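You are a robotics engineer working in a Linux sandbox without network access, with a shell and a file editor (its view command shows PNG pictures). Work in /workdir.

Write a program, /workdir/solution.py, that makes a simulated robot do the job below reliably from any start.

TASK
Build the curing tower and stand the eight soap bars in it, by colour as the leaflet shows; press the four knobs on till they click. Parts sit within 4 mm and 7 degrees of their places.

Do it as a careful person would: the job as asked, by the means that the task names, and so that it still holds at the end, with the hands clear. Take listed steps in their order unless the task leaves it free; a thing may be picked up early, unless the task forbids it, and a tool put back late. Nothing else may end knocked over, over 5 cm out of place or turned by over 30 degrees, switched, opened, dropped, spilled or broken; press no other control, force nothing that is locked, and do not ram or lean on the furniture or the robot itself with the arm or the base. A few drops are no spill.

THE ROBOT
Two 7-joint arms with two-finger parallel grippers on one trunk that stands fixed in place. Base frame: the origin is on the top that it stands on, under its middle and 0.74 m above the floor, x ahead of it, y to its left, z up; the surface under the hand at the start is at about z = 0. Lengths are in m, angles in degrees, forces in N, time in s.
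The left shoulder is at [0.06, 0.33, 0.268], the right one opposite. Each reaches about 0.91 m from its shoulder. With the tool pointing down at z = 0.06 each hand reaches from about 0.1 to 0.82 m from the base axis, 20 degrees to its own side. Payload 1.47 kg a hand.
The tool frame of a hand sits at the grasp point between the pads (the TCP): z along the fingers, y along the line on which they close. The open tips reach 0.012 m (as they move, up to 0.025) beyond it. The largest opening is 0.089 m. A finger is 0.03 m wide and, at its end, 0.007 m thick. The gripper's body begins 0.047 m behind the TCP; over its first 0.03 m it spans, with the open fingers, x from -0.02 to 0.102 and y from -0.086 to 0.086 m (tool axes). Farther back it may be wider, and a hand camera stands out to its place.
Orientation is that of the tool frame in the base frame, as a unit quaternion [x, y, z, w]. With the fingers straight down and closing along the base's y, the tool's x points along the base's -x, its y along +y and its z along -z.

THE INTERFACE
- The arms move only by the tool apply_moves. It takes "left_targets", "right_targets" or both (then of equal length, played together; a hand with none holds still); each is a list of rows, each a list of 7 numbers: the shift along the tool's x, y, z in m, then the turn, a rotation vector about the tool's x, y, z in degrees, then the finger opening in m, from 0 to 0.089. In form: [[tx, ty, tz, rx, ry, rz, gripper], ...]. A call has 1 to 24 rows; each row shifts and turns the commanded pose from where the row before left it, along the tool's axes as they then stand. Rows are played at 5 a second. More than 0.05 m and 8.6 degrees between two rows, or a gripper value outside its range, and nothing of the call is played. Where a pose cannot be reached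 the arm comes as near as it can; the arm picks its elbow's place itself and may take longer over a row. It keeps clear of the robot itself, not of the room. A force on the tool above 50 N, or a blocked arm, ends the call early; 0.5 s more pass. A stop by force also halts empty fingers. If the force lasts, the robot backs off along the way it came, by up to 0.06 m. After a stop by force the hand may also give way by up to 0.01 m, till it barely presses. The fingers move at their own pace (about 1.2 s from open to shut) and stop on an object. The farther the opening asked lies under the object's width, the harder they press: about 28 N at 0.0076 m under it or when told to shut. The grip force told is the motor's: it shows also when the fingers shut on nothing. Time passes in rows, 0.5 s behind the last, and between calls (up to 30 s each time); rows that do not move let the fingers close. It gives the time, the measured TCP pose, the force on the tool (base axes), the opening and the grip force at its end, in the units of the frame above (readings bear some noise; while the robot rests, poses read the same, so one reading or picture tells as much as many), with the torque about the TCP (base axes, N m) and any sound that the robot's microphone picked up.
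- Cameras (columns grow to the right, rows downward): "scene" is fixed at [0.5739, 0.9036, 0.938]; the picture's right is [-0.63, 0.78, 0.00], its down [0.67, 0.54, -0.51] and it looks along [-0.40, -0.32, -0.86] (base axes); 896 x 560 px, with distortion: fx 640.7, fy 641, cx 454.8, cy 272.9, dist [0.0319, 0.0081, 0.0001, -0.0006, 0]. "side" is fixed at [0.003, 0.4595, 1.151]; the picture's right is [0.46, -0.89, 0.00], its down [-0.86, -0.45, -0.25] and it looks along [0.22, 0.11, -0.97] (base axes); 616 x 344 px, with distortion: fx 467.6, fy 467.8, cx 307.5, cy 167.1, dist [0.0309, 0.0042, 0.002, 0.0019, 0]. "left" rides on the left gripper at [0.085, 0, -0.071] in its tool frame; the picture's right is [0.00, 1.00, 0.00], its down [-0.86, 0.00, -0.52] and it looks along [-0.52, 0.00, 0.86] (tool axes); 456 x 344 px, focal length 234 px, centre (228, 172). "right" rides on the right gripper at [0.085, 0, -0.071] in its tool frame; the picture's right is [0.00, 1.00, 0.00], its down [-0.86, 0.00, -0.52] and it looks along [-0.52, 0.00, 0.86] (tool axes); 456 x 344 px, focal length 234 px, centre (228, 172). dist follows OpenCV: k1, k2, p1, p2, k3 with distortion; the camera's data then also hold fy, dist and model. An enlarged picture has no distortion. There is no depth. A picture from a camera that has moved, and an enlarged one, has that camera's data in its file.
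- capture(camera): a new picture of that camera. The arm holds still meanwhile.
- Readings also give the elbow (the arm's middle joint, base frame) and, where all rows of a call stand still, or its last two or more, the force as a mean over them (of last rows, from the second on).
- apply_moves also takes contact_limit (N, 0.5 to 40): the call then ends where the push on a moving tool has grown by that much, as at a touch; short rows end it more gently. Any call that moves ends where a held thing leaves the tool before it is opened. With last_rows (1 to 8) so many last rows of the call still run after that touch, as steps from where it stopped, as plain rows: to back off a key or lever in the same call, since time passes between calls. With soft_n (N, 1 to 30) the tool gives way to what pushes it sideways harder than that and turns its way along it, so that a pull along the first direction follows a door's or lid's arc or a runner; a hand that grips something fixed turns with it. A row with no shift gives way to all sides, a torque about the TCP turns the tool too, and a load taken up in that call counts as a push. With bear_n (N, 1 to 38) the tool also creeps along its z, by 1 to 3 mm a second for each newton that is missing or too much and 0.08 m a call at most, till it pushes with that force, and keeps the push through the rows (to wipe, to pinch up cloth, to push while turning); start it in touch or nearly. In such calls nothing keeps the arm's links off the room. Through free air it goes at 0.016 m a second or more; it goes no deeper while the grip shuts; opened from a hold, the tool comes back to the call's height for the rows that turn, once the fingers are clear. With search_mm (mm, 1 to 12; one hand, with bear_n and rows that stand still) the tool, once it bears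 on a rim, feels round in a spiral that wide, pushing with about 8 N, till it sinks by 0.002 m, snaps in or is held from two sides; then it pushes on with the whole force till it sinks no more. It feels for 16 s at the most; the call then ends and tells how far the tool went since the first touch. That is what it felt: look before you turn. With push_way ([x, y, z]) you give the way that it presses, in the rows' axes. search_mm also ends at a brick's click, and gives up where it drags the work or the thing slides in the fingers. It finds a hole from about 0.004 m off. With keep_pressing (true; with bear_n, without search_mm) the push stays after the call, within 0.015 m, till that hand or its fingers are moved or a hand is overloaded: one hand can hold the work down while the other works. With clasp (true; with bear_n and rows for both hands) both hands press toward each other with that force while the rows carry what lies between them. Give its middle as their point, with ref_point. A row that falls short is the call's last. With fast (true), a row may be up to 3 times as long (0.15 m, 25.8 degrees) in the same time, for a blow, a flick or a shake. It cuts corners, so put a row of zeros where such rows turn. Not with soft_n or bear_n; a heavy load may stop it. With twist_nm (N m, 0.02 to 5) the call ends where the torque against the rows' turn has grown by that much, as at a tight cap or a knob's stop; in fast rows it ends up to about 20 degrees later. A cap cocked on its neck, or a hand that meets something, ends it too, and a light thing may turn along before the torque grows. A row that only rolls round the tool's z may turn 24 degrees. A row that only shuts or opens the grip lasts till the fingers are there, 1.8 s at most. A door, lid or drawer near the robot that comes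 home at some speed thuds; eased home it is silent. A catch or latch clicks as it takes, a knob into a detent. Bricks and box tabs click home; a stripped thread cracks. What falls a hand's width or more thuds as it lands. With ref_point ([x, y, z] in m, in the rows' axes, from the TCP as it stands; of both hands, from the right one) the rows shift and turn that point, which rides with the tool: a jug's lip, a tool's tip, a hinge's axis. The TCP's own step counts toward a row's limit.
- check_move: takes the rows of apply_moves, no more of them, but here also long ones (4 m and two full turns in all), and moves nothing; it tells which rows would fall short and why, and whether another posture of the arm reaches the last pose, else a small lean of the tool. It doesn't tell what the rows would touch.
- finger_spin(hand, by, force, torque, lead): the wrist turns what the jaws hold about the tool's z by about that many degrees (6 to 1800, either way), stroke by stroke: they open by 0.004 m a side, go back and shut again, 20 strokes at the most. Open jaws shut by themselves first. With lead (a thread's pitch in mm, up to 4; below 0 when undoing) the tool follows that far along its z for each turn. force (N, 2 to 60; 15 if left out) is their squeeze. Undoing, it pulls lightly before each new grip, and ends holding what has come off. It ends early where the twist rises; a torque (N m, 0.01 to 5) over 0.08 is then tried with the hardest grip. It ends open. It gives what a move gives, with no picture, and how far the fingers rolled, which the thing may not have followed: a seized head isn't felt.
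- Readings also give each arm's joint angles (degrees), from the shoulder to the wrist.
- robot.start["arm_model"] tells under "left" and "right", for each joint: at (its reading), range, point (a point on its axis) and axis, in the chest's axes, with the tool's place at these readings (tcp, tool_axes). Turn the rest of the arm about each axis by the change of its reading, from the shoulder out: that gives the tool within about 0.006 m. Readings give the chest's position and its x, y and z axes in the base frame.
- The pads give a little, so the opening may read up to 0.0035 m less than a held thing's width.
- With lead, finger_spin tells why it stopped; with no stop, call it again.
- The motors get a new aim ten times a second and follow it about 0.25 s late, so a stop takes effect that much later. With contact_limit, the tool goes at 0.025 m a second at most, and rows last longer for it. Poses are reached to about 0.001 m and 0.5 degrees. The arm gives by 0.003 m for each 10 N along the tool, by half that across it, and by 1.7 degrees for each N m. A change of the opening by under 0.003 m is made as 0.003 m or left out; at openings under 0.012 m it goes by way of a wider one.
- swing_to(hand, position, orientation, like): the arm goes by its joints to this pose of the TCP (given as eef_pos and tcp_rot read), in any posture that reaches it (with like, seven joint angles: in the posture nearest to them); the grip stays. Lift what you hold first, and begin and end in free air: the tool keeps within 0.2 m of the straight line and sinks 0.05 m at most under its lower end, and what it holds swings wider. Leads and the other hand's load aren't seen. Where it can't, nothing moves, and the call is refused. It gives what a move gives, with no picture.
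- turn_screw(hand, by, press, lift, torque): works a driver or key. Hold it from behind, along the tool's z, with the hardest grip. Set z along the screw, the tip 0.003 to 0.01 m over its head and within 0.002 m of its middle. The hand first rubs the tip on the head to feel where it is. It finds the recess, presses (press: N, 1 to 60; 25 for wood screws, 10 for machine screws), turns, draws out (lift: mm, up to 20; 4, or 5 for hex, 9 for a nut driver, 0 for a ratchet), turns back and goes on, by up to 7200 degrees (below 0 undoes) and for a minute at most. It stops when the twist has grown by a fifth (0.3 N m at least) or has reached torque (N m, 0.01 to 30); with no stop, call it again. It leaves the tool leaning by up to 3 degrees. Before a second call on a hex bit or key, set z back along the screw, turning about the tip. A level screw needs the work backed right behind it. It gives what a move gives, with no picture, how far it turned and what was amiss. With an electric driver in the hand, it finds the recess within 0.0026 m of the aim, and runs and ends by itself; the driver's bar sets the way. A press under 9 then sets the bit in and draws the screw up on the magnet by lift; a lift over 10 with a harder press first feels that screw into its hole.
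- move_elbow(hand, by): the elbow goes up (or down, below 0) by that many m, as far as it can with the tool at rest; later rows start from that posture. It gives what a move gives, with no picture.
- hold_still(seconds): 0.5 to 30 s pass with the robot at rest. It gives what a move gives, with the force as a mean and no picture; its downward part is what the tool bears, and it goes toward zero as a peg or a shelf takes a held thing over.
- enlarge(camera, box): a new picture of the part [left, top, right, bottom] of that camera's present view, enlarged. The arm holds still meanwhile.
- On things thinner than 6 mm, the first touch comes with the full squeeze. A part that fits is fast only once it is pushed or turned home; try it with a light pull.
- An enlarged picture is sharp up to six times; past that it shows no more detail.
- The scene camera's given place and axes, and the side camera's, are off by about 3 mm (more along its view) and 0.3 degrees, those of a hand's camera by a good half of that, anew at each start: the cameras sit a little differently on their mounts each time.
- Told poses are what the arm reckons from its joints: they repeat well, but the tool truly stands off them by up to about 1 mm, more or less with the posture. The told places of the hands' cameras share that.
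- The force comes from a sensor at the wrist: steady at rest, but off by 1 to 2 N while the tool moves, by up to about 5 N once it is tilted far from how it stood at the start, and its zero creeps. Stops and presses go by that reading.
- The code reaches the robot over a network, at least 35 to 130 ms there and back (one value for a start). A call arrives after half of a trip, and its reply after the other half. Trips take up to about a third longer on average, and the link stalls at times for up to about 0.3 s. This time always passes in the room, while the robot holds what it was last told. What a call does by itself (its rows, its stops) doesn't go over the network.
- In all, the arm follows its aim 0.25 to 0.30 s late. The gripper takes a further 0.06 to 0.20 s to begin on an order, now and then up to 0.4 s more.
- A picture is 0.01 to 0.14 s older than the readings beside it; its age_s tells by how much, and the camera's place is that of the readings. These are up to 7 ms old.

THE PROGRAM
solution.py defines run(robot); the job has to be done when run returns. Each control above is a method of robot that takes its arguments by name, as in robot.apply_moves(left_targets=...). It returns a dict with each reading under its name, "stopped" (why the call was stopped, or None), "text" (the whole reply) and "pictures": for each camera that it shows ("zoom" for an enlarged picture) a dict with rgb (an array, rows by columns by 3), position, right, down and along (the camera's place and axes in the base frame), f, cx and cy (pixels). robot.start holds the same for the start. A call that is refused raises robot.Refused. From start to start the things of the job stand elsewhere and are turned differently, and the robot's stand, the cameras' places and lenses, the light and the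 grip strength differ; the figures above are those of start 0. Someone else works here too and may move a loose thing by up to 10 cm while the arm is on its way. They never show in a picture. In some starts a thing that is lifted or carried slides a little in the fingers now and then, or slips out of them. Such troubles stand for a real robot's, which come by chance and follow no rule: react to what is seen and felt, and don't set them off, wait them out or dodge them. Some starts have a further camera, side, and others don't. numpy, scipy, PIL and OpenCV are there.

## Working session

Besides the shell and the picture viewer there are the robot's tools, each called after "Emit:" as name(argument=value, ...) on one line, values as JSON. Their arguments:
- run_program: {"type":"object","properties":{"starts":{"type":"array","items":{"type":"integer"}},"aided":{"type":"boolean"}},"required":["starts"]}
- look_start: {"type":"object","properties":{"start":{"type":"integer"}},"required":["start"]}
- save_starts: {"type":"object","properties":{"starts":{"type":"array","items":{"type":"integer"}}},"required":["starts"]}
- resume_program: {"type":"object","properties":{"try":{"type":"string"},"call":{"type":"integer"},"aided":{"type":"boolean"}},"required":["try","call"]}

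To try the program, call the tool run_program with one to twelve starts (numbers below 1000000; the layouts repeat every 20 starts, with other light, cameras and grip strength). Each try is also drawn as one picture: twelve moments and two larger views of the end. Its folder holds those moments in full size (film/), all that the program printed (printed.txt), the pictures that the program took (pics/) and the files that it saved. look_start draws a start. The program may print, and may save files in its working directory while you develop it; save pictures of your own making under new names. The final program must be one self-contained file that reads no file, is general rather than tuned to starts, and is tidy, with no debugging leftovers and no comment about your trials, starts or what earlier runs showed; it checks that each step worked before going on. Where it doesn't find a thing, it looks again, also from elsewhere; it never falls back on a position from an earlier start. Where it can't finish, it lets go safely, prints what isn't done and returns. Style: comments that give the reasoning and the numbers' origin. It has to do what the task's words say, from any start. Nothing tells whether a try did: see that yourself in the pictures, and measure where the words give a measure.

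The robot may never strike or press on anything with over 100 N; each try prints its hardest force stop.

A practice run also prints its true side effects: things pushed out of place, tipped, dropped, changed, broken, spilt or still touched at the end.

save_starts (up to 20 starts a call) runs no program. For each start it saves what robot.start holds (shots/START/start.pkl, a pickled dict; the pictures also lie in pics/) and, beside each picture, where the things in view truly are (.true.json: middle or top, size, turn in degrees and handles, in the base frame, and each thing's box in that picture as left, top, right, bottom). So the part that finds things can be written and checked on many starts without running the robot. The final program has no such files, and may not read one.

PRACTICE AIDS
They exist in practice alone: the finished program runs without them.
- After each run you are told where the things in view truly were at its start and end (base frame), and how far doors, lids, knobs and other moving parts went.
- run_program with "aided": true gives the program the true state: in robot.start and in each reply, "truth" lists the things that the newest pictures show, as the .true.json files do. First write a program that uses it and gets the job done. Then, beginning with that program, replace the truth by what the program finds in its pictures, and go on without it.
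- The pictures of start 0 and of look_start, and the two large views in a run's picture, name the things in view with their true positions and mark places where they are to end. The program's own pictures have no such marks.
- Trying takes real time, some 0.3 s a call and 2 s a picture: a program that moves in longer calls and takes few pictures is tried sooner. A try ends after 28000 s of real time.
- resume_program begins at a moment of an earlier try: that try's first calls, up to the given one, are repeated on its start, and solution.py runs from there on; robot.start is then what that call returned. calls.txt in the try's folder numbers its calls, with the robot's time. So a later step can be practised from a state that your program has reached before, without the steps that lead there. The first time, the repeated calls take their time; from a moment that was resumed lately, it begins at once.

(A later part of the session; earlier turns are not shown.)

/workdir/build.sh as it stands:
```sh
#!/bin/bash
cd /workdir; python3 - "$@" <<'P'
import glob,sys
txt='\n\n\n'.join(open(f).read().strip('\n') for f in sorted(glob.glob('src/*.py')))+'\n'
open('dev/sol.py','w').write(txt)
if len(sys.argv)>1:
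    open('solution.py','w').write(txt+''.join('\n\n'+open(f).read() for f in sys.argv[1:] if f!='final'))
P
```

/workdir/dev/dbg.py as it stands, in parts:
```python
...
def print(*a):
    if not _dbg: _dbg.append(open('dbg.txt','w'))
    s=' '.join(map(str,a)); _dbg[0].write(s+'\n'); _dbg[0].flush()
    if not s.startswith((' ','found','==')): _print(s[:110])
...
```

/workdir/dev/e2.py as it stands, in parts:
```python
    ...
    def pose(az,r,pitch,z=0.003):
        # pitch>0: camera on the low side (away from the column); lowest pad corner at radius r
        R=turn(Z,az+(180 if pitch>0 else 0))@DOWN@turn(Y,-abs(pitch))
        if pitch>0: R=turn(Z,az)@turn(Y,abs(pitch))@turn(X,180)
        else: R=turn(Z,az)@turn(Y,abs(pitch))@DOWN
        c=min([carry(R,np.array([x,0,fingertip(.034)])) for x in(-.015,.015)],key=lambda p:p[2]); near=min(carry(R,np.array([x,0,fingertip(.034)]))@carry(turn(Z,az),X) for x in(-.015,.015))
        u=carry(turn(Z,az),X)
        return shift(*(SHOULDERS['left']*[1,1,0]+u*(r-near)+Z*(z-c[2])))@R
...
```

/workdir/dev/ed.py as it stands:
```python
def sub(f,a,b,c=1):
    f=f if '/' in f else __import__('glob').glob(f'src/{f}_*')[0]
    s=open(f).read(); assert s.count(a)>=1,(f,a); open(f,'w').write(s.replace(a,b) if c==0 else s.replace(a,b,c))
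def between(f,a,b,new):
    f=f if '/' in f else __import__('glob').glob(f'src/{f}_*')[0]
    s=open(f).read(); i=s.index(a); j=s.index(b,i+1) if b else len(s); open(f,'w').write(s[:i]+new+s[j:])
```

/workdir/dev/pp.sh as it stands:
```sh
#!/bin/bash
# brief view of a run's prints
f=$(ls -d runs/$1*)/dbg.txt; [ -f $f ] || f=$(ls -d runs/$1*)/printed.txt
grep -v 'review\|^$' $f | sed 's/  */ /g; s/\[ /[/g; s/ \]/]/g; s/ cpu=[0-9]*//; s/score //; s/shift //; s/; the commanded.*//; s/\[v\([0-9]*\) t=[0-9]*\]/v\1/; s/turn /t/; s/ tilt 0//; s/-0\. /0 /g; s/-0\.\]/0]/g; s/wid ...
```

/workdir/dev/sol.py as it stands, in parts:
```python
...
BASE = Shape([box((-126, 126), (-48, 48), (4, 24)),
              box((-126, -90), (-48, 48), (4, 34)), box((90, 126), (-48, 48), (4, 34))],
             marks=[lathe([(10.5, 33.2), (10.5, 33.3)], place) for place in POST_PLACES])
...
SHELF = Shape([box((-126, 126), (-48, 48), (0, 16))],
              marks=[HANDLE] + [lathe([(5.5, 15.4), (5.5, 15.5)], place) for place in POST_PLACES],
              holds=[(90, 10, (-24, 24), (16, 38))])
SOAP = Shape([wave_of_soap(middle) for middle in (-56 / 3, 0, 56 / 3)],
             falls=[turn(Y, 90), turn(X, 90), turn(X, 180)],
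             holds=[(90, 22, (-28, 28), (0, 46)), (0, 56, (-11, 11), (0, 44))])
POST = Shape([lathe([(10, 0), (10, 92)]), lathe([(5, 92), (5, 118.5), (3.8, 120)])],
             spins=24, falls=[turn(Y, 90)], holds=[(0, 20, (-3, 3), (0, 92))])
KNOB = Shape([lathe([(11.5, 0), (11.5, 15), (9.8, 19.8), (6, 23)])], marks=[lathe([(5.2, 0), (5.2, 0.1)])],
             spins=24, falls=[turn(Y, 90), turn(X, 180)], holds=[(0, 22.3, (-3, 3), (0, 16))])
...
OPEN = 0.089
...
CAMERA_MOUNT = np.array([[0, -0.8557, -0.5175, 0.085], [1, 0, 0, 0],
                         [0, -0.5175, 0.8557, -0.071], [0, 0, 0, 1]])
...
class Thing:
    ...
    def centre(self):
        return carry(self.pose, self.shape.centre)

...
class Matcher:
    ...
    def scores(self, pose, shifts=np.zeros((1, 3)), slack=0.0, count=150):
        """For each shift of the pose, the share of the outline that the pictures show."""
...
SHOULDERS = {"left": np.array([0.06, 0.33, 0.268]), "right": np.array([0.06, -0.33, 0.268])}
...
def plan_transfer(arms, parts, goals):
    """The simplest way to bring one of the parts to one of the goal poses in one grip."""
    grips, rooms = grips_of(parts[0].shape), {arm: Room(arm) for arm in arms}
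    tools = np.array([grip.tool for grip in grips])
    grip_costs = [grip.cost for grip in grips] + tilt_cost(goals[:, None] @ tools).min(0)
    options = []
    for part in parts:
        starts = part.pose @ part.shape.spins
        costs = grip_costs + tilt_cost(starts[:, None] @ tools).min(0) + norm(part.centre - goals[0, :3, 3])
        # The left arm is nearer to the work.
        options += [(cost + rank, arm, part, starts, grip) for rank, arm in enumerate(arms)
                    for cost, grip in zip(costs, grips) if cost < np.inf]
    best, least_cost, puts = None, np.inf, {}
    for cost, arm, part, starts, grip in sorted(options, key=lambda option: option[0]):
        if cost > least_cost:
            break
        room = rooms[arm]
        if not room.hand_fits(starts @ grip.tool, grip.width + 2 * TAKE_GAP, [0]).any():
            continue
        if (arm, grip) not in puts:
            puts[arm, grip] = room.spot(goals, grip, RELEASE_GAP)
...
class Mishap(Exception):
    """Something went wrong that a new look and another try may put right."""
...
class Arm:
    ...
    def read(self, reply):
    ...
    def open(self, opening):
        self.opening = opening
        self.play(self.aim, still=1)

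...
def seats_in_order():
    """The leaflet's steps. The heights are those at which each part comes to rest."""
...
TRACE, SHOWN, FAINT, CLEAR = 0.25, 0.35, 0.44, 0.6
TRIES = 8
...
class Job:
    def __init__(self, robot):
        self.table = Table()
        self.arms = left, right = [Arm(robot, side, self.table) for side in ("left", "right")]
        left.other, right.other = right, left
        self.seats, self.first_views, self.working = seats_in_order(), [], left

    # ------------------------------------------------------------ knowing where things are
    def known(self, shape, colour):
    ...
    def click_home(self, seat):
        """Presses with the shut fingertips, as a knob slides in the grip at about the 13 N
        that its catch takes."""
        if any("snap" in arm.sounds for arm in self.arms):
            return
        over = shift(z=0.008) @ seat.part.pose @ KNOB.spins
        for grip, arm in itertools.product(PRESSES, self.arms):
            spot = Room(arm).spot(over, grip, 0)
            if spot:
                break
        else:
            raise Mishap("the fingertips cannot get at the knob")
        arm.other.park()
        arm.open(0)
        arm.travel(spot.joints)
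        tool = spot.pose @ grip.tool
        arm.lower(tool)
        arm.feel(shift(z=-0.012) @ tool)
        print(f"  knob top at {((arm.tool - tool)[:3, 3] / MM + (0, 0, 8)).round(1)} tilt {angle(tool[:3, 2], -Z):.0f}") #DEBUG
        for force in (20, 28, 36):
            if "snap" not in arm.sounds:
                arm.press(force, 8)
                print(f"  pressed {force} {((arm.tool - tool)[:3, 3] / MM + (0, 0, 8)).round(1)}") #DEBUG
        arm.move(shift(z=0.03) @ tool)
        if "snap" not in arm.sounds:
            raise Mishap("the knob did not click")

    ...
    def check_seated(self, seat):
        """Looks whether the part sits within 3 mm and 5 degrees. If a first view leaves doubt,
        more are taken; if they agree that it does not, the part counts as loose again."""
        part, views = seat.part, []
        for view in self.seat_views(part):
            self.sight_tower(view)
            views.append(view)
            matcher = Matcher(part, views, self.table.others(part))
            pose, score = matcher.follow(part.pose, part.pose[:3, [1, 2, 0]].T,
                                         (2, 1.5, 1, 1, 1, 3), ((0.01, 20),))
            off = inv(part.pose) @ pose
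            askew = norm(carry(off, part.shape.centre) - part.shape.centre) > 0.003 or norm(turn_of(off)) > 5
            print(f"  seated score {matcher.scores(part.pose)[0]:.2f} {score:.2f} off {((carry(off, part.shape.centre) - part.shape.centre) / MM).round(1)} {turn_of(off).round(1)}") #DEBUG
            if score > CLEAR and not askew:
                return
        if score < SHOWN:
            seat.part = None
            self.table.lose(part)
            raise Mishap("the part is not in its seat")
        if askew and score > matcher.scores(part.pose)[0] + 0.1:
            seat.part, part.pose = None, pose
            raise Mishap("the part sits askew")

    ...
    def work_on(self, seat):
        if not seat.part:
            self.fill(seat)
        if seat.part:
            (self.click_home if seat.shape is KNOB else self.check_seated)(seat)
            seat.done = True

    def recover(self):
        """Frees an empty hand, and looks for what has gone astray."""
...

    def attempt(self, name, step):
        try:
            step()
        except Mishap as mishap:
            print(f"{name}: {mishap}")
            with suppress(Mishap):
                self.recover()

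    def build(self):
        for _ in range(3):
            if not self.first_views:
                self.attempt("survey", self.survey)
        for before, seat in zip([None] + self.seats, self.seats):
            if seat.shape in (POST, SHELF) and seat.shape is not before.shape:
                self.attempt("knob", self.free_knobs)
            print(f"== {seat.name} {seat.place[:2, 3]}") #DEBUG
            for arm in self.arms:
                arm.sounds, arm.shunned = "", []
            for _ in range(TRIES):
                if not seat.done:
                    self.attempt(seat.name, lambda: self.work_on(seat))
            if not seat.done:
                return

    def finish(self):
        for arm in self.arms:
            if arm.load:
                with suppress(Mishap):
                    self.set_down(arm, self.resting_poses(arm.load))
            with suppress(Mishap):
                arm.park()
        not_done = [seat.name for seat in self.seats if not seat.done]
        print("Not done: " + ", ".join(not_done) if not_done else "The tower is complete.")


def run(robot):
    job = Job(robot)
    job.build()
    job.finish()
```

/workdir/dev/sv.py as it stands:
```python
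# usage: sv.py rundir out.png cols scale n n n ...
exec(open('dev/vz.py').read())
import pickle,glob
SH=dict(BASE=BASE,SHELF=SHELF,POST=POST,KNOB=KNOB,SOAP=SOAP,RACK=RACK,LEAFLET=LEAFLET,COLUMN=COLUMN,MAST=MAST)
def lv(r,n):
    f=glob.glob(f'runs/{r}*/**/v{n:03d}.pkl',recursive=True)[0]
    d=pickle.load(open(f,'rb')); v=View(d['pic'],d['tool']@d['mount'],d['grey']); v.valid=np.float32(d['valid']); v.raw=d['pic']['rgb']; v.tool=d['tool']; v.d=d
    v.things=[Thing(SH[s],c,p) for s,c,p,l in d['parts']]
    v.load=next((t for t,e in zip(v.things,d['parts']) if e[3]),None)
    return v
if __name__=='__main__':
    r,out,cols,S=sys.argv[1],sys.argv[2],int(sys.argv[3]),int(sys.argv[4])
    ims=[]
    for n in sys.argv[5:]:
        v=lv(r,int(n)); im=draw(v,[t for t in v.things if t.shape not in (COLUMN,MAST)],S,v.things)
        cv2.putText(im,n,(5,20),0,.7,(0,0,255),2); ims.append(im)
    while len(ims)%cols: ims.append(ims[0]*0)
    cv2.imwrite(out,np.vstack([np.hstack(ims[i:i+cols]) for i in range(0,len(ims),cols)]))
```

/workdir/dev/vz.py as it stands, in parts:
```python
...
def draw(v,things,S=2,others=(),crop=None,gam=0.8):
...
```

```bash
cd /workdir && dev/pp.sh 021_start46 1100 | grep -v ^found | sed -n 2,16p
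```

```text
== purple bar [-0.066 0.] take left at [0.366 0.552 0.023] w22 tool [0. 7. 51.] tilt 15 | v7 | v8 TRUE [3.8 0.3 0.] | load 1.24 [4.7 -0.2 -0.1] t0.1 | tower 0.76 [-0.1 -0.1 0.] t0.16 | v9 TRUE [-0.9 0.1 -0.1] | load 1.25 [0 -0.1 0.] t0.3 | tower 0.92 [0. -0.3 -0.1] t-0.09 | touch at [0.4 -0.1 -1.1] | v10 | tower 0.78 [-0.1 -0.5 -0.1] t0.18 | seated 0.38 0.52 off [-0.3 0.7 0.] [0.8 -0.1 0.1] | v11 | tower 0.77 [0.1 0.8 -0.1] t-0.09 | seated 0.68 0.73 off [0.1 0.6 -0.2] [1.2 0 0.1] |
== green bar [-0.024 0.] take left at [0.379 0.459 0.024] w22 tool [0. 7. 51.] tilt 15 | v12 | v13 TRUE [-0.6 0.1 -0.2] | load 1.32 [0. -0.2 -0.1] t-0.2 | tower 0.87 [0. -0.1 -0.1] t-0.05 | v14 TRUE [-0.2 -0.3 0.] | load 1.26 [0. -0.1 0] t0.1 | tower 0.77 [0. -0.1 -0.1] t-0.01 | touch at [0.3 -0.5 0.7] | v15 | tower 0.86 [-0.8 0. -0.1] t0.11 | seated 0.74 0.81 off [0.3 0.3 -0.3] [-0.3 0.1 0] |
== green bar [0.024 0.] take left at [0.063 0.61 0.024] w22 tool [0 -7. 51.] tilt 15 | v16 | stopped apply_moves stopped in row 3 (left hand): the held thing left the tool |
green bar: the part slipped out of the fingers v17 | v18 |
green bar: the part sits askew take left at [0.207 0.322 0.04] w22 tool [0 -9. 58.] tilt 13 | v25 | v26 TRUE [-1.5 0.7 -0.3] tilt 3 | load 1.27 [0 -0.9 -0.1] t-0.4 | tower 0.86 [-0.3 -0.2 -0.1] t-0.01 | v27 TRUE [-0.9 1.3 0.4] tilt 3 | load 1.28 [0 0 -0.1] t-0.2 | tower 0.80 [-1.6 0.2 0.1] t-0.28 | touch at [0.2 0.1 5.2] | SEARCH True to [0.7 -1.4 0.4] | v28 | tower 0.69 [2.4 0.4 -0.2] t0.38 | seated 0.43 0.49 off [-0.1 -0.5 -0.5] [-0.7 0 0.1] | v29 | tower 0.70 [-0.4 -0.3 0.] t0.04 | seated 0.44 0.51 off [-0.2 -0.9 -0.1] [-0.3 -0.1 0.3] | v30 | tower 0.86 [-0.4 -0.3 0] t-0.11 | seated 0.51 0.63 off [-1.8 -1.8 0.6] [-2.1 4.9 1.] |
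green bar: the part sits askew take left at [0.208 0.321 0.04] w22 tool [0 -6. 61.] tilt 14 | v31 | v32 TRUE [-0.6 0.6 -0.9] tilt 4 | load 1.21 [0 -0.5 0] t-0.1 | tower 0.90 [-0.1 -0.3 -0.1] t-0.09 | v33 TRUE [-1. 0.7 -0.1] tilt 4 | load 1.21 [0. 0.1 0] t-0.0 | tower 0.85 [-0.9 0.3 0.2] t-0.44 | touch at [0.1 -0.4 5.8] | SEARCH False to [-1. -1.4 -0.3] | MISS [-1.3 0.3 -1.9] | v34 | tower 0.69 [0.5 -0.8 -0.2] t0.60 | seated 0.47 0.51 off [0.2 -0.5 -0.2] [-0.9 0.1 0.2] | v35 | tower 0.70 [-0.2 -0.3 -0.1] t0.06 | seated 0.50 0.53 off [0.3 -0.7 -0.2] [-0.7 0.1 0.1] | v36 | tower 0.86 [-0.4 -0.1 0.] t-0.11 | seated 0.53 0.52 off [0.4 -0.9 -0.2] [-0.4 0.2 0.3] |
== purple bar [0.066 0.] take left at [0.077 0.425 0.023] w56 tool [-11. 0. 41.] tilt 30 | v37 | v38 TRUE [-1.5 1.3 0.4] | load 1.71 [0 -0.4 0] t-0.3 | tower 0.88 [0.3 -1. 0.1] t0.00 | v39 TRUE [-1.4 1.9 0.2] tilt 1 | load 1.52 [0 -0.8 0] t-0.2 | tower 0.75 [-0.1 -3.9 0.3] t-0.05 | touch at [0.1 0.5 -0.2] | v40 | tower 0.68 [0.6 5. -0.2] t0.17 | seated 0.53 0.73 off [0.5 0. -0.9] [0.5 0.2 0.1] |
== post [-0.108 -0.031] take left at [0.21 0.104 0.066] w2 tool [0. 0. 94.] | v41 | v42 TRUE [-0.2 0.7 0.4] | load 1.33 [0. 0.2 0] t-0.5 | tower 0.75 [-0.9 -0.3 -0.1] t-0.12 | v43 TRUE [0.1 -0.2 0.9] tilt 1 | load 1.18 [0. 0.2 -0.1] t0.1 | tower 0.69 [-0.5 0.2 0.] t-0.01 | touch at [0.4 -0.2 20.1] | SEARCH False to [-1.7 3.4 0.5] | MISS [-2. 2.1 -4.6] | v44 | tower 0.69 [0.5 -0.2 -0.1] t-0.07 | seated 0.59 0.59 off [-0.1 0.2 -0.1] [0 -0.1 0.] | v45 | tower 0.67 [0.3 0.4 -0.1] t-0.21 | seated 0.51 0.56 off [-0.1 0.4 -0.3] [-0.1 0. 0] | v46 | tower 0.82 [0.6 0.2 0.] t0.03 | seated 0.51 0.63 off [-0.2 1. 0.2] [-0.1 0.1 0] |
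== post [-0.108 0.031] take left at [0.226 0.054 0.066] w2 tool [0. 0. 94.] | v47 | v48 TRUE [-0.4 0. 0.7] | load 1.19 [0. -0.1 -0.1] t-0.5 | tower 0.82 [-0.1 -0.1 0] t0.19 | v49 TRUE [-0.5 -0.6 0.6] | load 1.01 [0. 0. -0.1] t-0.2 | tower 0.72 [0.2 0.2 -0.1] t0.01 | touch at [0.5 -0.1 21.3] | SEARCH False to [1. 2.9 1.] | MISS [-0.4 2.3 -3.2] | v50 | tower 0.72 [-0.2 -0.3 0.] t0.01 | seated 0.50 0.51 off [0.3 0.2 0.3] [-0.4 0.2 0.] | v51 | tower 0.67 [-0.3 0.6 0] t-0.09 | seated 0.49 0.50 off [0.1 -0.2 -0.1] [-0.4 0 0.] | v52 | tower 0.76 [1. -0.7 0.1] t-0.28 | seated 0.56 0.57 off [0. 0 0.3] [-0.1 -0.1 0.] | v53 | tower 0.66 [-0.7 -0.4 0.1] t0.33 | seated 0.63 0.64 off [0 -0.1 -0.1] [0 0.2 0.] |
== post [0.108 -0.031] take left at [0.243 0.005 0.066] w2 tool [0. 0. 94.] | v54 | v55 TRUE [1.7 0.6 0.6] | load 1.37 [3.2 -0.6 0] t0.2 | tower 0.77 [-0.4 -0.5 -0.1] t0.14 | v56 TRUE [-1.2 0.7 0.6] | load 1.38 [0. 0 0.] t0.2 | tower 0.71 [-0.6 -0.4 0] t0.04 | touch at [0.8 0 20.] | SEARCH False to [4.2 -1.2 -0.5] | MISS [-0.4 -1.6 -2.3] | v57 | tower 0.74 [0.3 0.3 -0.1] t0.04 | seated 0.66 0.65 off [0.1 -0.1 -0.3] [0.2 -0.1 0] |
== post [0.108 0.031] take left at [0.258 -0.044 0.066] w2 tool [-2. 0. 94.] tilt 7 | v58 | v59 TRUE [0.5 -0.7 0.1] | load 1.52 [0. -0.5 0.1] t-0.7 | tower 0.74 [1.1 0. -0.1] t-0.14 | v60 TRUE [-0.1 -0.4 0.1] tilt 1 | load 1.41 [0. 0.4 0.] t-0.5 | tower 0.72 [-0.4 0. 0.] t0.22 | touch at [0.1 0.1 21.4] | SEARCH False to [-0.2 3.1 1.4] | MISS [-0.1 1.1 -1.7] | v61 | tower 0.73 [0. 0.2 0.] t-0.05 | seated 0.87 0.88 off [0.3 0 -0.3] [0.1 0.1 0.] |
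== shelf [0. 0.] take left at [0.343 0.301 0.008] w1 tool [0. 0. 44.] | v62 | v63 TRUE [-1.1 0.1 0.3] | load 1.17 [0 -0.6 0.] t-0.2 | tower 0.81 [-0.5 0.3 0.1] t-0.11 | v64 TRUE [-0.3 0.3 0.6] tilt 1 | load 1.34 [0. 0.1 0.] t0.4 | tower 0.71 [-0.3 -0.2 0.] t-0.01 | touch at [1.3 -0.3 0.7] | v65 | tower 0.88 [0.3 0.2 0.2] t-0.03 | seated 0.85 0.87 off [-0.1 -0.4 0.1] [-0.4 -0.1 0] |
== knob [-0.108 -0.031] take left at [0.345 0.088 0.011] w223 tool [0. 0. 27.] | v66 | v67 | load 1.10 [0. 0.6 0.] t0.1 | tower 0.70 [-0.3 0.4 -0.1] t-0.01 | v68 | load 1.11 [0 0.2 0] t0.0 | tower 0.70 [-0.2 0.3 -0.1] t0.04 | touch at [0.7 0.1 3.4] | knob top at [1.3 -0.6 2.9] | heard snap apply_moves | pressed 20 [3.2 -2.2 1.4] | MISS [-2.9 2.2 -10.3] |
== knob [-0.108 0.031] take left at [0.409 0.12 0.011] w223 tool [0. 0. 27.] | v69 | v70 TRUE [-0.7 -0.3 0.2] | load 0.89 [0 -0.8 0.] t-0.2 | tower 0.82 [0.5 -0.1 0] t-0.06 | v71 TRUE [-0.9 0.8 0.1] | load 0.88 [0. 0 0.] t-0.1 | tower 0.83 [-0.2 0.2 -0.1] t0.02 | touch at [0.2 -0.7 2.8] | knob top at [0.8 -0.2 3.2] | heard snap apply_moves | pressed 20 [1.9 -3. 1.4] | MISS [-1.2 3.2 -10.9] |
== knob [0.108 -0.031] take left at [0.043 0.121 0.011] w223 tool [2. 0. 29.] tilt 8 | v72 | v73 TRUE [0.6 -0.2 -0.4] | load 1.35 [0. 0.5 -0.1] t-0.3 | tower 0.83 [0.1 -0.7 -0.1] t-0.31 | v74 TRUE [-0.1 -0.5 0.2] | load 1.44 [0. 0.1 0] t-0.3 | tower 0.76 [0. -0.7 0.1] t-0.05 | touch at [0 0.3 3.7] | knob top at [0.9 -0.1 3.] | heard snap apply_moves | pressed 20 [3.6 0.8 1.6] | MISS [-3.1 -0.5 -10.8] |
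```

```bash
cd /workdir && export OMP_NUM_THREADS=1 && dev/pp.sh 021_start46 1100 | grep "^found" | tail -1; grep -A1 search_mm runs/021_start46/log.txt | grep -o "[A-Za-z][^']*' '[^']*'$\|None '.*" | cut -c1-260 | head; python3 dev/sv.py 021_start46 /tmp/a.png 3 1 22 23 24 38 39 40
```

```text
found green [0.053 0.618 0.023] up 1.0 0.12 take left at [0.053 0.618 0.023] w22 tool [0 -7. 51.] tilt 15 | v19 | v20 TRUE [-1. 1.2 0] | load 1.41 [0. -0.1 0] t0.2 | tower 0.86 [-0.2 -0.7 -0.2] t-0.22 | v21 TRUE [-0.6 1.5 0] | load 1.40 [0. 0.3 0] t0.1 | tower 0.83 [-1.4 0.2 0.2] t-0.15 | touch at [0.3 0.2 0.2] | v22 | tower 0.70 [2.3 0.5 -0.2] t0.48 | seated 0.47 0.48 off [0. 0.1 -0.3] [-0.5 0. 0.] | v23 | tower 0.71 [-0.1 -0.1 -0.1] t0.06 | seated 0.49 0.51 off [0.3 -0.1 -0.4] [-0.7 0.1 0] | v24 | tower 0.84 [-0.3 -0.1 -0.1] t-0.07 | seated 0.51 0.62 off [-1.3 -0.7 0.3] [-2.5 5.1 0.3] |
None 'first touch: [-0.0013, -0.001, -0.0015]\nchest posi'
None 'first touch: [-0.0025, 0.0037, -0.0004]\nchest posi'
None 'first touch: [0.0007, 0.0035, -0.0007]\nchest posit'
None 'first touch: [0.0036, -0.0015, -0.0009]\nchest posi'
None 'first touch: [-0.0004, 0.0026, -0.0007]\nchest posi'
```

View /tmp/a.png

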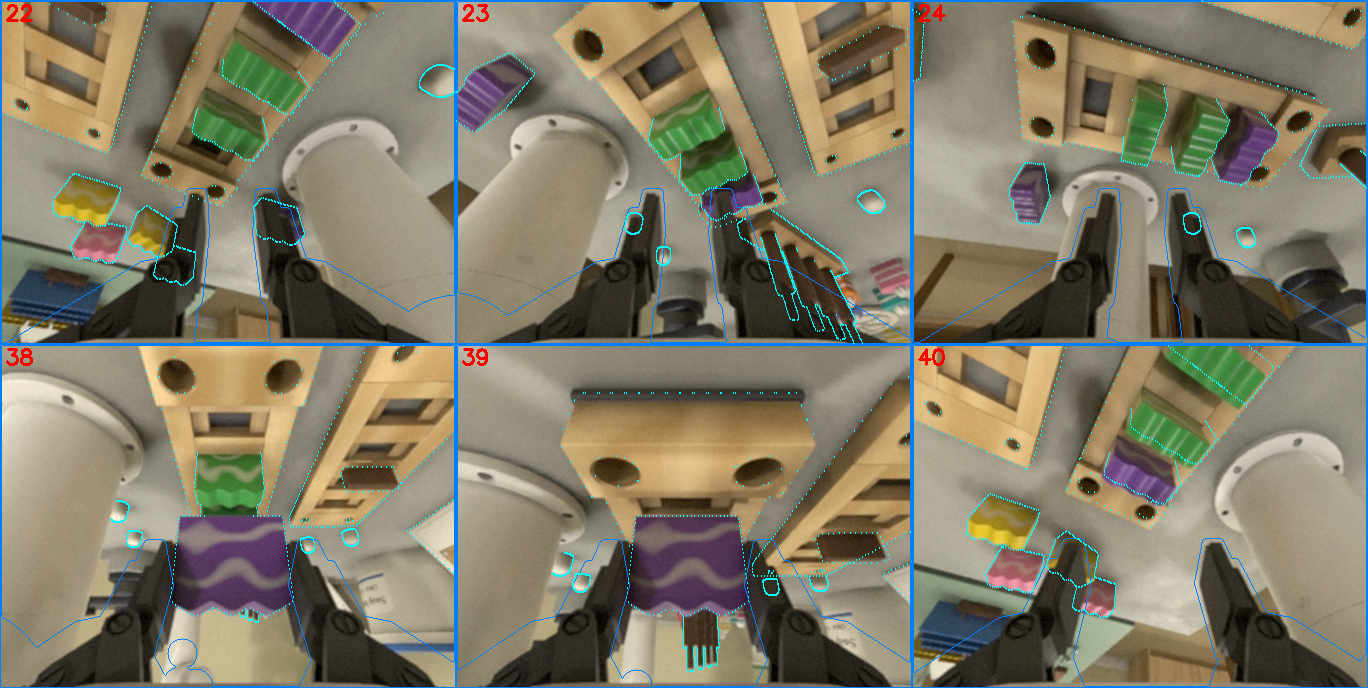

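```bash
cd /workdir && export OMP_NUM_THREADS=1 && cat > /tmp/x.py <<'E'
import sys; __name__='x'
exec(open('dev/sv.py').read())
ims=[]
v=lv('021_start46',39); b=next(t for t in v.things if t.shape is BASE)
print([ (o['name'],np.round(o['centre'],4)) for o in v.d['truth'] if 'base' in o['name']], b.pose[:3,3].round(4), v.d['pic'].get('age_s'), v.d['joints'])
for n in (38,39,40,41):
    w=lv('021_start46',n); print(n,next(t for t in w.things if t.shape is BASE).pose[:3,3].round(4)*1000,[np.round(np.array(o['centre'])*1000,1) for o in w.d['truth'] if 'base' in o['name']], (np.array(w.d['pic']['position'])-(w.tool@CAMERA_MOUNT)[:3,3])*1000)
ims.append(draw(v,[t for t in v.things if t.shape in (BASE,SHELF,KNOB)],3,v.things,crop=(0,0,456,270)))
cv2.imwrite('/tmp/a.png',np.vstack(ims))
E
python3 /tmp/x.py
```

```text
[('tower base', array([0.21, 0.3 , 0.02]))] [ 0.21  0.3  -0.  ] 0.033 [-46.  -34.9   1.5 174.9  23.3  64.   29.3]
38 [205.  298.   -1.4] [array([206., 297.,  17.])] [ 0.16 -1.28  0.06]
39 [205.3 297.   -1.3] [array([206., 297.,  17.])] [-0.11 -1.17  0.11]
40 [205.2 293.1  -1. ] [array([206., 297.,  17.])] [-0.19 -0.91  0.07]
41 [205.9 298.1  -1.2] [array([206., 297.,  17.])] [-0.07 -1.41 -0.1 ]
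```

View /tmp/a.png

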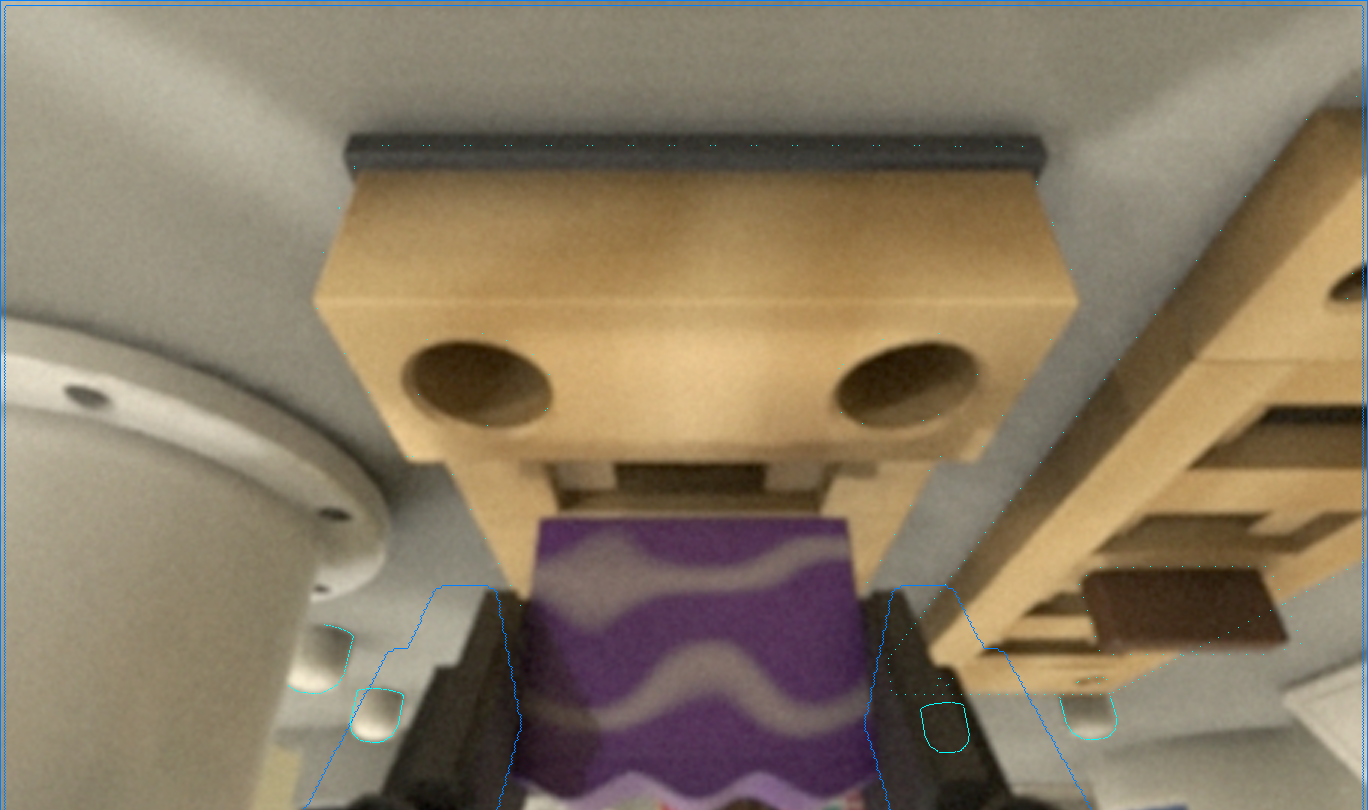

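```bash
cd /workdir && export OMP_NUM_THREADS=1 && cat > /tmp/e.py <<'E'
exec(open('dev/ed.py').read())
sub('g','''        # The left arm is nearer to the work.
        options += [(cost + rank, arm, part, starts, grip) for rank, arm in enumerate(arms)
                    for cost, grip in zip(costs, grips) if cost < np.inf]
''','''        for arm in arms:
            # The left arm is nearer to the work, but neither should reach past the mast.
            past_mast = part.centre[0] < 0.17 and part.centre[1] * SHOULDERS[arm.side][1] < 0
            options += [(cost + (arm.side == "right") + 1.5 * past_mast, arm, part, starts, grip)
                        for cost, grip in zip(costs, grips) if cost < np.inf]
''')
sub('i','if score > CLEAR and not askew:','if score > FAINT and not askew:')
sub('i','score > matcher.scores(part.pose)[0] + 0.1:\n            seat.part','score > matcher.scores(part.pose)[0] + 0.18:\n            seat.part')
sub('i','''        if "snap" not in arm.sounds:
            raise Mishap("the knob did not click")''','''        if "snap" not in arm.sounds:
            arm.open(OPEN / 2)
            self.working = arm
            self.check_seated(seat)
            raise Mishap("the knob did not click")''')
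between('i','    def attempt(self','    def finish','''    def attempt(self, name, step):
        try:
            step()
        except (Mishap, self.refusal) as mishap:
            print(f"{name}: {mishap}")
            self.mishaps += 1
            with suppress(Mishap, self.refusal):
                self.recover()

    def complete(self, seats):
        """Fills the seats in their order. Tells whether all are done."""
        for seat in seats:
            print(f"== {seat.name} {seat.place[:2, 3]}") #DEBUG
            for arm in self.arms:
                arm.sounds, arm.shunned = "", []
            for _ in range(TRIES):
                if not seat.done:
                    self.attempt(seat.name, lambda: self.work_on(seat))
            if not seat.done:
                return False
        return True

    def build(self):
        for _ in range(3):
            if not self.first_views:
                self.attempt("survey", self.survey)
        for shape, step in itertools.groupby(self.seats, lambda seat: seat.shape):
            if shape in (POST, SHELF):
                self.attempt("knob", self.free_knobs)
            self.mishaps = 0
            if not self.complete(step):
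                return
            if self.mishaps and shape in (SOAP, POST):
                # Whatever went wrong may have disturbed the parts that stand open on this deck.
                deck = [seat for seat in self.seats
                        if seat.done and (seat.place[2, 3] > 0.1) == (self.seats[8].done) and seat.shape in (SOAP, POST)]
                for seat in deck:
                    seat.done = False
                if not self.complete(deck):
                    return

''')
sub('i','''        self.seats, self.first_views, self.working = seats_in_order(), [], left
''','''        self.seats, self.first_views, self.working = seats_in_order(), [], left
        self.refusal, self.mishaps = robot.Refused, 0
''')
sub('i','''                deck = [seat for seat in self.seats
                        if seat.done and (seat.place[2, 3] > 0.1) == (self.seats[8].done) and seat.shape in (SOAP, POST)]
''','''                done = [seat for seat in self.seats if seat.done]
                deck = list(itertools.takewhile(lambda seat: seat.shape in (SOAP, POST), done[::-1]))[::-1]
''')
E
python3 /tmp/e.py; ./build.sh dev/dbg.py; python3 -c "import solution"
```

```text
(no output)
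```

Emit:
run_program(starts=[43,44,45,47,48,49], aided=true)

```text
start 43: the program ran to its end; ended at 2337 s after 987 calls; force stops 0; side effects: none; picture: runs/023_start43/film.png
truly, at the start (base frame, m): tower base middle [0.224, 0.396, 0.017], turned 84.0 degrees; slatted shelf middle [0.385, 0.509, 0.019], turned 89.0 degrees; tower post middle [0.201, 0.209, 0.066], turned -96.0 degrees; tower post middle [0.195, 0.157, 0.066], turned -96.0 degrees; tower post middle [0.19, 0.105, 0.066], turned -96.0 degrees; tower post middle [0.184, 0.054, 0.066], turned -96.0 degrees; purple soap bar middle [0.02, 0.497, 0.024], turned -121.0 degrees; green soap bar middle [0.2, 0.681, 0.024], turned -101.0 degrees; green soap bar middle [0.179, 0.748, 0.024], turned 3.0 degrees; purple soap bar middle [0.319, 0.668, 0.024], turned -88.0 degrees; yellow soap bar middle [0.102, 0.565, 0.024], turned -99.0 degrees; pink soap bar middle [0.29, 0.73, 0.024], turned -55.0 degrees; pink soap bar middle [0.131, 0.667, 0.024], turned -1.0 degrees; yellow soap bar middle [0.258, 0.58, 0.024], turned -121.0 degrees; post knob middle [0.259, 0.223, 0.012], turned 54.0 degrees; post knob middle [0.321, 0.297, 0.012], turned 2.0 degrees
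truly, at the end (base frame, m): tower base middle [0.223, 0.395, 0.017], turned 84.0 degrees; slatted shelf middle [0.223, 0.395, 0.123], turned 84.0 degrees; tower post middle [0.181, 0.291, 0.072], turned -72.0 degrees; tower post middle [0.242, 0.284, 0.072], turned -60.0 degrees; tower post middle [0.265, 0.499, 0.072], turned 6.0 degrees; tower post middle [0.203, 0.506, 0.072], turned 28.0 degrees; purple soap bar middle [0.215, 0.33, 0.041], turned 84.0 degrees; green soap bar middle [0.221, 0.371, 0.041], turned 84.0 degrees; green soap bar middle [0.225, 0.419, 0.041], turned 84.0 degrees; purple soap bar middle [0.23, 0.461, 0.041], turned -96.0 degrees; yellow soap bar middle [0.225, 0.419, 0.137], turned 84.0 degrees; pink soap bar middle [0.22, 0.372, 0.137], turned 84.0 degrees; pink soap bar middle [0.227, 0.442, 0.144], turned -95.0 degrees; yellow soap bar middle [0.258, 0.58, 0.024], turned -121.0 degrees; post knob middle [0.203, 0.505, 0.132], turned 123.0 degrees; post knob middle [0.181, 0.291, 0.132], turned -3.0 degrees
knob: the knob did not click
knob: a swing was refused: it found no way there; nothing moved
knob: a swing was refused: it found no way there; nothing moved
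pink bar: the arm did not get there: None
pink bar: the hand met something on its way down
pink bar: the hand met something on its way down
pink bar: the part was set down, to be looked at and taken anew
pink bar: a swing was refused: it found no way there; nothing moved
pink bar: a part is not where it was seen
pink bar: a part is not where it was seen
pink bar: the part is not in its seat
pink bar: a part is not where it was seen
pink bar: the fingers shut to 0 mm
pink bar: a part is not where it was seen
pink bar: the fingers shut to 0 mm
Not done: pink bar, yellow bar
time 2337 looks 172 cpu 1027

start 44: the program ran to its end; ended at 899 s after 491 calls; force stops 0; side effects: none; picture: runs/023_start44/film.png
truly, at the start (base frame, m): tower base middle [0.243, 0.391, 0.017], turned -93.0 degrees; slatted shelf middle [0.403, 0.537, 0.019], turned 94.0 degrees; tower post middle [0.288, 0.189, 0.066], turned -118.0 degrees; tower post middle [0.264, 0.144, 0.066], turned -118.0 degrees; tower post middle [0.239, 0.098, 0.066], turned -118.0 degrees; tower post middle [0.215, 0.052, 0.066], turned -118.0 degrees; purple soap bar middle [0.13, 0.526, 0.024], turned -150.0 degrees; green soap bar middle [0.208, 0.577, 0.024], turned -94.0 degrees; green soap bar middle [0.047, 0.724, 0.024], turned -112.0 degrees; purple soap bar middle [0.297, 0.638, 0.024], turned -79.0 degrees; yellow soap bar middle [0.087, 0.612, 0.024], turned -109.0 degrees; pink soap bar middle [0.258, 0.704, 0.024], turned -78.0 degrees; pink soap bar middle [0.178, 0.652, 0.024], turned 67.0 degrees; yellow soap bar middle [0.302, 0.555, 0.024], turned -89.0 degrees; post knob middle [0.106, 0.421, 0.012], turned -73.0 degrees; post knob middle [0.102, 0.207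, 0.012], turned 177.0 degrees
truly, at the end (base frame, m): tower base middle [0.242, 0.392, 0.017], turned -93.0 degrees; slatted shelf middle [0.242, 0.392, 0.123], turned 87.0 degrees; tower post middle [0.268, 0.283, 0.072], turned -85.0 degrees; tower post middle [0.206, 0.285, 0.072], turned -60.0 degrees; tower post middle [0.278, 0.498, 0.072], turned -31.0 degrees; tower post middle [0.216, 0.501, 0.072], turned -14.0 degrees; purple soap bar middle [0.239, 0.326, 0.041], turned 87.0 degrees; green soap bar middle [0.242, 0.367, 0.041], turned -93.0 degrees; green soap bar middle [0.243, 0.416, 0.041], turned -93.0 degrees; purple soap bar middle [0.245, 0.458, 0.041], turned -93.0 degrees; yellow soap bar middle [0.24, 0.326, 0.137], turned 87.0 degrees; pink soap bar middle [0.244, 0.415, 0.137], turned -93.0 degrees; pink soap bar middle [0.242, 0.367, 0.137], turned 87.0 degrees; yellow soap bar middle [0.245, 0.457, 0.137], turned -93.0 degrees; post knob middle [0.216, 0.501, 0.132], turned -107.0 degrees; post knob middle [0.278, 0.498, 0.132], turned -104.0 degrees
The tower is complete.
time 898 looks 70 cpu 204

start 45: the program ran to its end; ended at 893 s after 525 calls; force stops 0; side effects: none; picture: runs/023_start45/film.png
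truly, at the start (base frame, m): tower base middle [0.215, 0.2, 0.017], turned -90.0 degrees; slatted shelf middle [0.381, 0.207, 0.019], turned -96.0 degrees; tower post middle [0.26, 0.007, 0.066], turned -94.0 degrees; tower post middle [0.256, -0.044, 0.066], turned -94.0 degrees; tower post middle [0.252, -0.096, 0.066], turned -94.0 degrees; tower post middle [0.248, -0.148, 0.066], turned -94.0 degrees; purple soap bar middle [0.201, 0.375, 0.024], turned -94.0 degrees; green soap bar middle [0.413, 0.441, 0.024], turned -88.0 degrees; green soap bar middle [0.165, 0.547, 0.024], turned -98.0 degrees; purple soap bar middle [0.268, 0.447, 0.024], turned 111.0 degrees; yellow soap bar middle [0.155, 0.426, 0.024], turned -101.0 degrees; pink soap bar middle [0.357, 0.539, 0.024], turned -34.0 degrees; pink soap bar middle [0.188, 0.489, 0.024], turned -78.0 degrees; yellow soap bar middle [0.315, 0.383, 0.024], turned -95.0 degrees; post knob middle [0.05, -0.161, 0.012], turned 11.0 degrees; post knob middle [0.338, 0.031, 0.012], turned -24.0 degrees
truly, at the end (base frame, m): tower base middle [0.215, 0.2, 0.017], turned -90.0 degrees; slatted shelf middle [0.215, 0.2, 0.123], turned -90.0 degrees; tower post middle [0.246, 0.092, 0.072], turned -81.0 degrees; tower post middle [0.184, 0.092, 0.072], turned -97.0 degrees; tower post middle [0.246, 0.308, 0.072], turned -56.0 degrees; tower post middle [0.184, 0.308, 0.072], turned -47.0 degrees; purple soap bar middle [0.214, 0.265, 0.041], turned -90.0 degrees; green soap bar middle [0.215, 0.176, 0.041], turned -90.0 degrees; green soap bar middle [0.216, 0.224, 0.041], turned -90.0 degrees; purple soap bar middle [0.215, 0.134, 0.041], turned 90.0 degrees; yellow soap bar middle [0.216, 0.265, 0.137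], turned -90.0 degrees; pink soap bar middle [0.215, 0.175, 0.137], turned -90.0 degrees; pink soap bar middle [0.215, 0.223, 0.137], turned -90.0 degrees; yellow soap bar middle [0.215, 0.133, 0.137], turned -90.0 degrees; post knob middle [0.246, 0.308, 0.132], turned -76.0 degrees; post knob middle [0.246, 0.092, 0.132], turned -25.0 degrees
knob: the tower is not to be seen
knob: the tower is not to be seen
knob: the tower is not to be seen
The tower is complete.
time 892 looks 75 cpu 175

start 47: the program ran to its end; ended at 809 s after 517 calls; force stops 0; side effects: none; picture: runs/023_start47/film.png
truly, at the start (base frame, m): tower base middle [0.196, 0.39, 0.017], turned -94.0 degrees; slatted shelf middle [0.385, 0.385, 0.019], turned -96.0 degrees; tower post middle [0.23, 0.199, 0.066], turned -91.0 degrees; tower post middle [0.229, 0.147, 0.066], turned -91.0 degrees; tower post middle [0.228, 0.095, 0.066], turned -91.0 degrees; tower post middle [0.228, 0.043, 0.066], turned -91.0 degrees; purple soap bar middle [0.115, 0.582, 0.024], turned -62.0 degrees; green soap bar middle [0.332, 0.626, 0.024], turned 101.0 degrees; green soap bar middle [0.15, 0.679, 0.024], turned -111.0 degrees; purple soap bar middle [0.306, 0.706, 0.024], turned -85.0 degrees; yellow soap bar middle [0.207, 0.608, 0.024], turned -58.0 degrees; pink soap bar middle [0.425, 0.722, 0.024], turned 157.0 degrees; pink soap bar middle [0.237, 0.702, 0.024], turned -30.0 degrees; yellow soap bar middle [0.33, 0.564, 0.024], turned -103.0 degrees; post knob middle [-0.026, 0.162, 0.012], turned -147.0 degrees; post knob middle [0.369, 0.169, 0.012], turned -169.0 degrees
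truly, at the end (base frame, m): tower base middle [0.196, 0.39, 0.017], turned -94.0 degrees; slatted shelf middle [0.196, 0.391, 0.123], turned -94.0 degrees; tower post middle [0.219, 0.28, 0.072], turned -81.0 degrees; tower post middle [0.157, 0.285, 0.072], turned -138.0 degrees; tower post middle [0.236, 0.496, 0.072], turned 15.0 degrees; tower post middle [0.173, 0.501, 0.072], turned 30.0 degrees; purple soap bar middle [0.191, 0.324, 0.041], turned -95.0 degrees; green soap bar middle [0.194, 0.366, 0.041], turned 86.0 degrees; green soap bar middle [0.199, 0.414, 0.041], turned 86.0 degrees; purple soap bar middle [0.202, 0.456, 0.041], turned 86.0 degrees; yellow soap bar middle [0.201, 0.457, 0.137], turned -94.0 degrees; pink soap bar middle [0.198, 0.415, 0.137], turned -94.0 degrees; pink soap bar middle [0.194, 0.367, 0.137], turned -94.0 degrees; yellow soap bar middle [0.192, 0.324, 0.137], turned 86.0 degrees; post knob middle [0.174, 0.501, 0.132], turned 25.0 degrees; post knob middle [0.219, 0.28, 0.132], turned 162.0 degrees
knob: a part is not where it was seen
The tower is complete.
time 809 looks 74 cpu 149

start 48: the program ran to its end; ended at 899 s after 509 calls; force stops 0; side effects: none; picture: runs/023_start48/film.png
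truly, at the start (base frame, m): tower base middle [0.21, 0.392, 0.017], turned -81.0 degrees; slatted shelf middle [0.347, 0.4, 0.019], turned -89.0 degrees; tower post middle [0.246, 0.205, 0.066], turned -96.0 degrees; tower post middle [0.241, 0.154, 0.066], turned -96.0 degrees; tower post middle [0.236, 0.102, 0.066], turned -96.0 degrees; tower post middle [0.231, 0.05, 0.066], turned -96.0 degrees; purple soap bar middle [0.161, 0.57, 0.024], turned -102.0 degrees; green soap bar middle [0.315, 0.578, 0.024], turned -44.0 degrees; green soap bar middle [0.117, 0.655, 0.024], turned -22.0 degrees; purple soap bar middle [0.356, 0.669, 0.024], turned -51.0 degrees; yellow soap bar middle [0.073, 0.578, 0.024], turned -77.0 degrees; pink soap bar middle [0.355, 0.737, 0.024], turned 105.0 degrees; pink soap bar middle [0.238, 0.566, 0.024], turned 104.0 degrees; yellow soap bar middle [0.371, 0.59, 0.024], turned 5.0 degrees; post knob middle [0.064, 0.516, 0.012], turned 71.0 degrees; post knob middle [0.306, 0.157, 0.012], turned -100.0 degrees
truly, at the end (base frame, m): tower base middle [0.21, 0.392, 0.017], turned -81.0 degrees; slatted shelf middle [0.21, 0.392, 0.123], turned -81.0 degrees; tower post middle [0.257, 0.29, 0.072], turned -47.0 degrees; tower post middle [0.196, 0.281, 0.072], turned -48.0 degrees; tower post middle [0.224, 0.504, 0.072], turned 4.0 degrees; tower post middle [0.163, 0.495, 0.072], turned 20.0 degrees; purple soap bar middle [0.219, 0.327, 0.041], turned -81.0 degrees; green soap bar middle [0.213, 0.368, 0.041], turned -81.0 degrees; green soap bar middle [0.206, 0.417, 0.041], turned -81.0 degrees; purple soap bar middle [0.2, 0.458, 0.041], turned 99.0 degrees; yellow soap bar middle [0.221, 0.327, 0.137], turned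 -82.0 degrees; pink soap bar middle [0.214, 0.368, 0.137], turned 99.0 degrees; pink soap bar middle [0.206, 0.416, 0.137], turned 99.0 degrees; yellow soap bar middle [0.2, 0.457, 0.137], turned 99.0 degrees; post knob middle [0.224, 0.504, 0.132], turned 34.0 degrees; post knob middle [0.257, 0.29, 0.132], turned -65.0 degrees
The tower is complete.
time 899 looks 73 cpu 170

start 49: the program ran to its end; ended at 529 s after 275 calls; force stops 0; side effects: tw shelf is still touched; picture: runs/023_start49/film.png
truly, at the start (base frame, m): tower base middle [0.232, 0.412, 0.017], turned -90.0 degrees; slatted shelf middle [0.397, 0.393, 0.019], turned 91.0 degrees; tower post middle [0.213, 0.215, 0.066], turned -89.0 degrees; tower post middle [0.214, 0.163, 0.066], turned -89.0 degrees; tower post middle [0.216, 0.111, 0.066], turned -89.0 degrees; tower post middle [0.217, 0.059, 0.066], turned -89.0 degrees; purple soap bar middle [0.092, 0.583, 0.024], turned -60.0 degrees; green soap bar middle [0.384, 0.598, 0.024], turned 94.0 degrees; green soap bar middle [0.101, 0.686, 0.024], turned 72.0 degrees; purple soap bar middle [0.33, 0.665, 0.024], turned 144.0 degrees; yellow soap bar middle [0.251, 0.601, 0.024], turned -97.0 degrees; pink soap bar middle [0.413, 0.654, 0.024], turned 61.0 degrees; pink soap bar middle [0.21, 0.665, 0.024], turned -79.0 degrees; yellow soap bar middle [0.32, 0.555, 0.024], turned 179.0 degrees; post knob middle [0.084, 0.165, 0.012], turned -70.0 degrees; post knob middle [0.136, 0.431, 0.012], turned 56.0 degrees
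truly, at the end (base frame, m): tower base middle [0.231, 0.412, 0.017], turned -90.0 degrees; slatted shelf middle [0.396, 0.393, 0.069], turned 90.0 degrees; tower post middle [0.262, 0.304, 0.072], turned -58.0 degrees; tower post middle [0.2, 0.303, 0.072], turned -44.0 degrees; tower post middle [0.262, 0.519, 0.072], turned 15.0 degrees; tower post middle [0.2, 0.519, 0.072], turned 35.0 degrees; purple soap bar middle [0.232, 0.346, 0.041], turned -90.0 degrees; green soap bar middle [0.231, 0.388, 0.041], turned -90.0 degrees; green soap bar middle [0.231, 0.436, 0.041], turned -90.0 degrees; purple soap bar middle [0.231, 0.478, 0.041], turned 90.0 degrees; yellow soap bar middle [0.251, 0.601, 0.024], turned -97.0 degrees; pink soap bar middle [0.413, 0.654, 0.024], turned 61.0 degrees; pink soap bar middle [0.21, 0.665, 0.024], turned -79.0 degrees; yellow soap bar middle [0.32, 0.555, 0.024], turned 179.0 degrees; post knob middle [0.084, 0.165, 0.012], turned -70.0 degrees; post knob middle [0.136, 0.431, 0.012], turned 56.0 degrees
shelf: there is no free way
shelf: there is no free way
shelf: there is no free way
shelf: there is no free way
shelf: there is no free way
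shelf: there is no free way
shelf: there is no free way
shelf: there is no free way
Not done: shelf, knob, knob, knob, knob, yellow bar, pink bar, pink bar, yellow bar
time 529 looks 43 cpu 133
```

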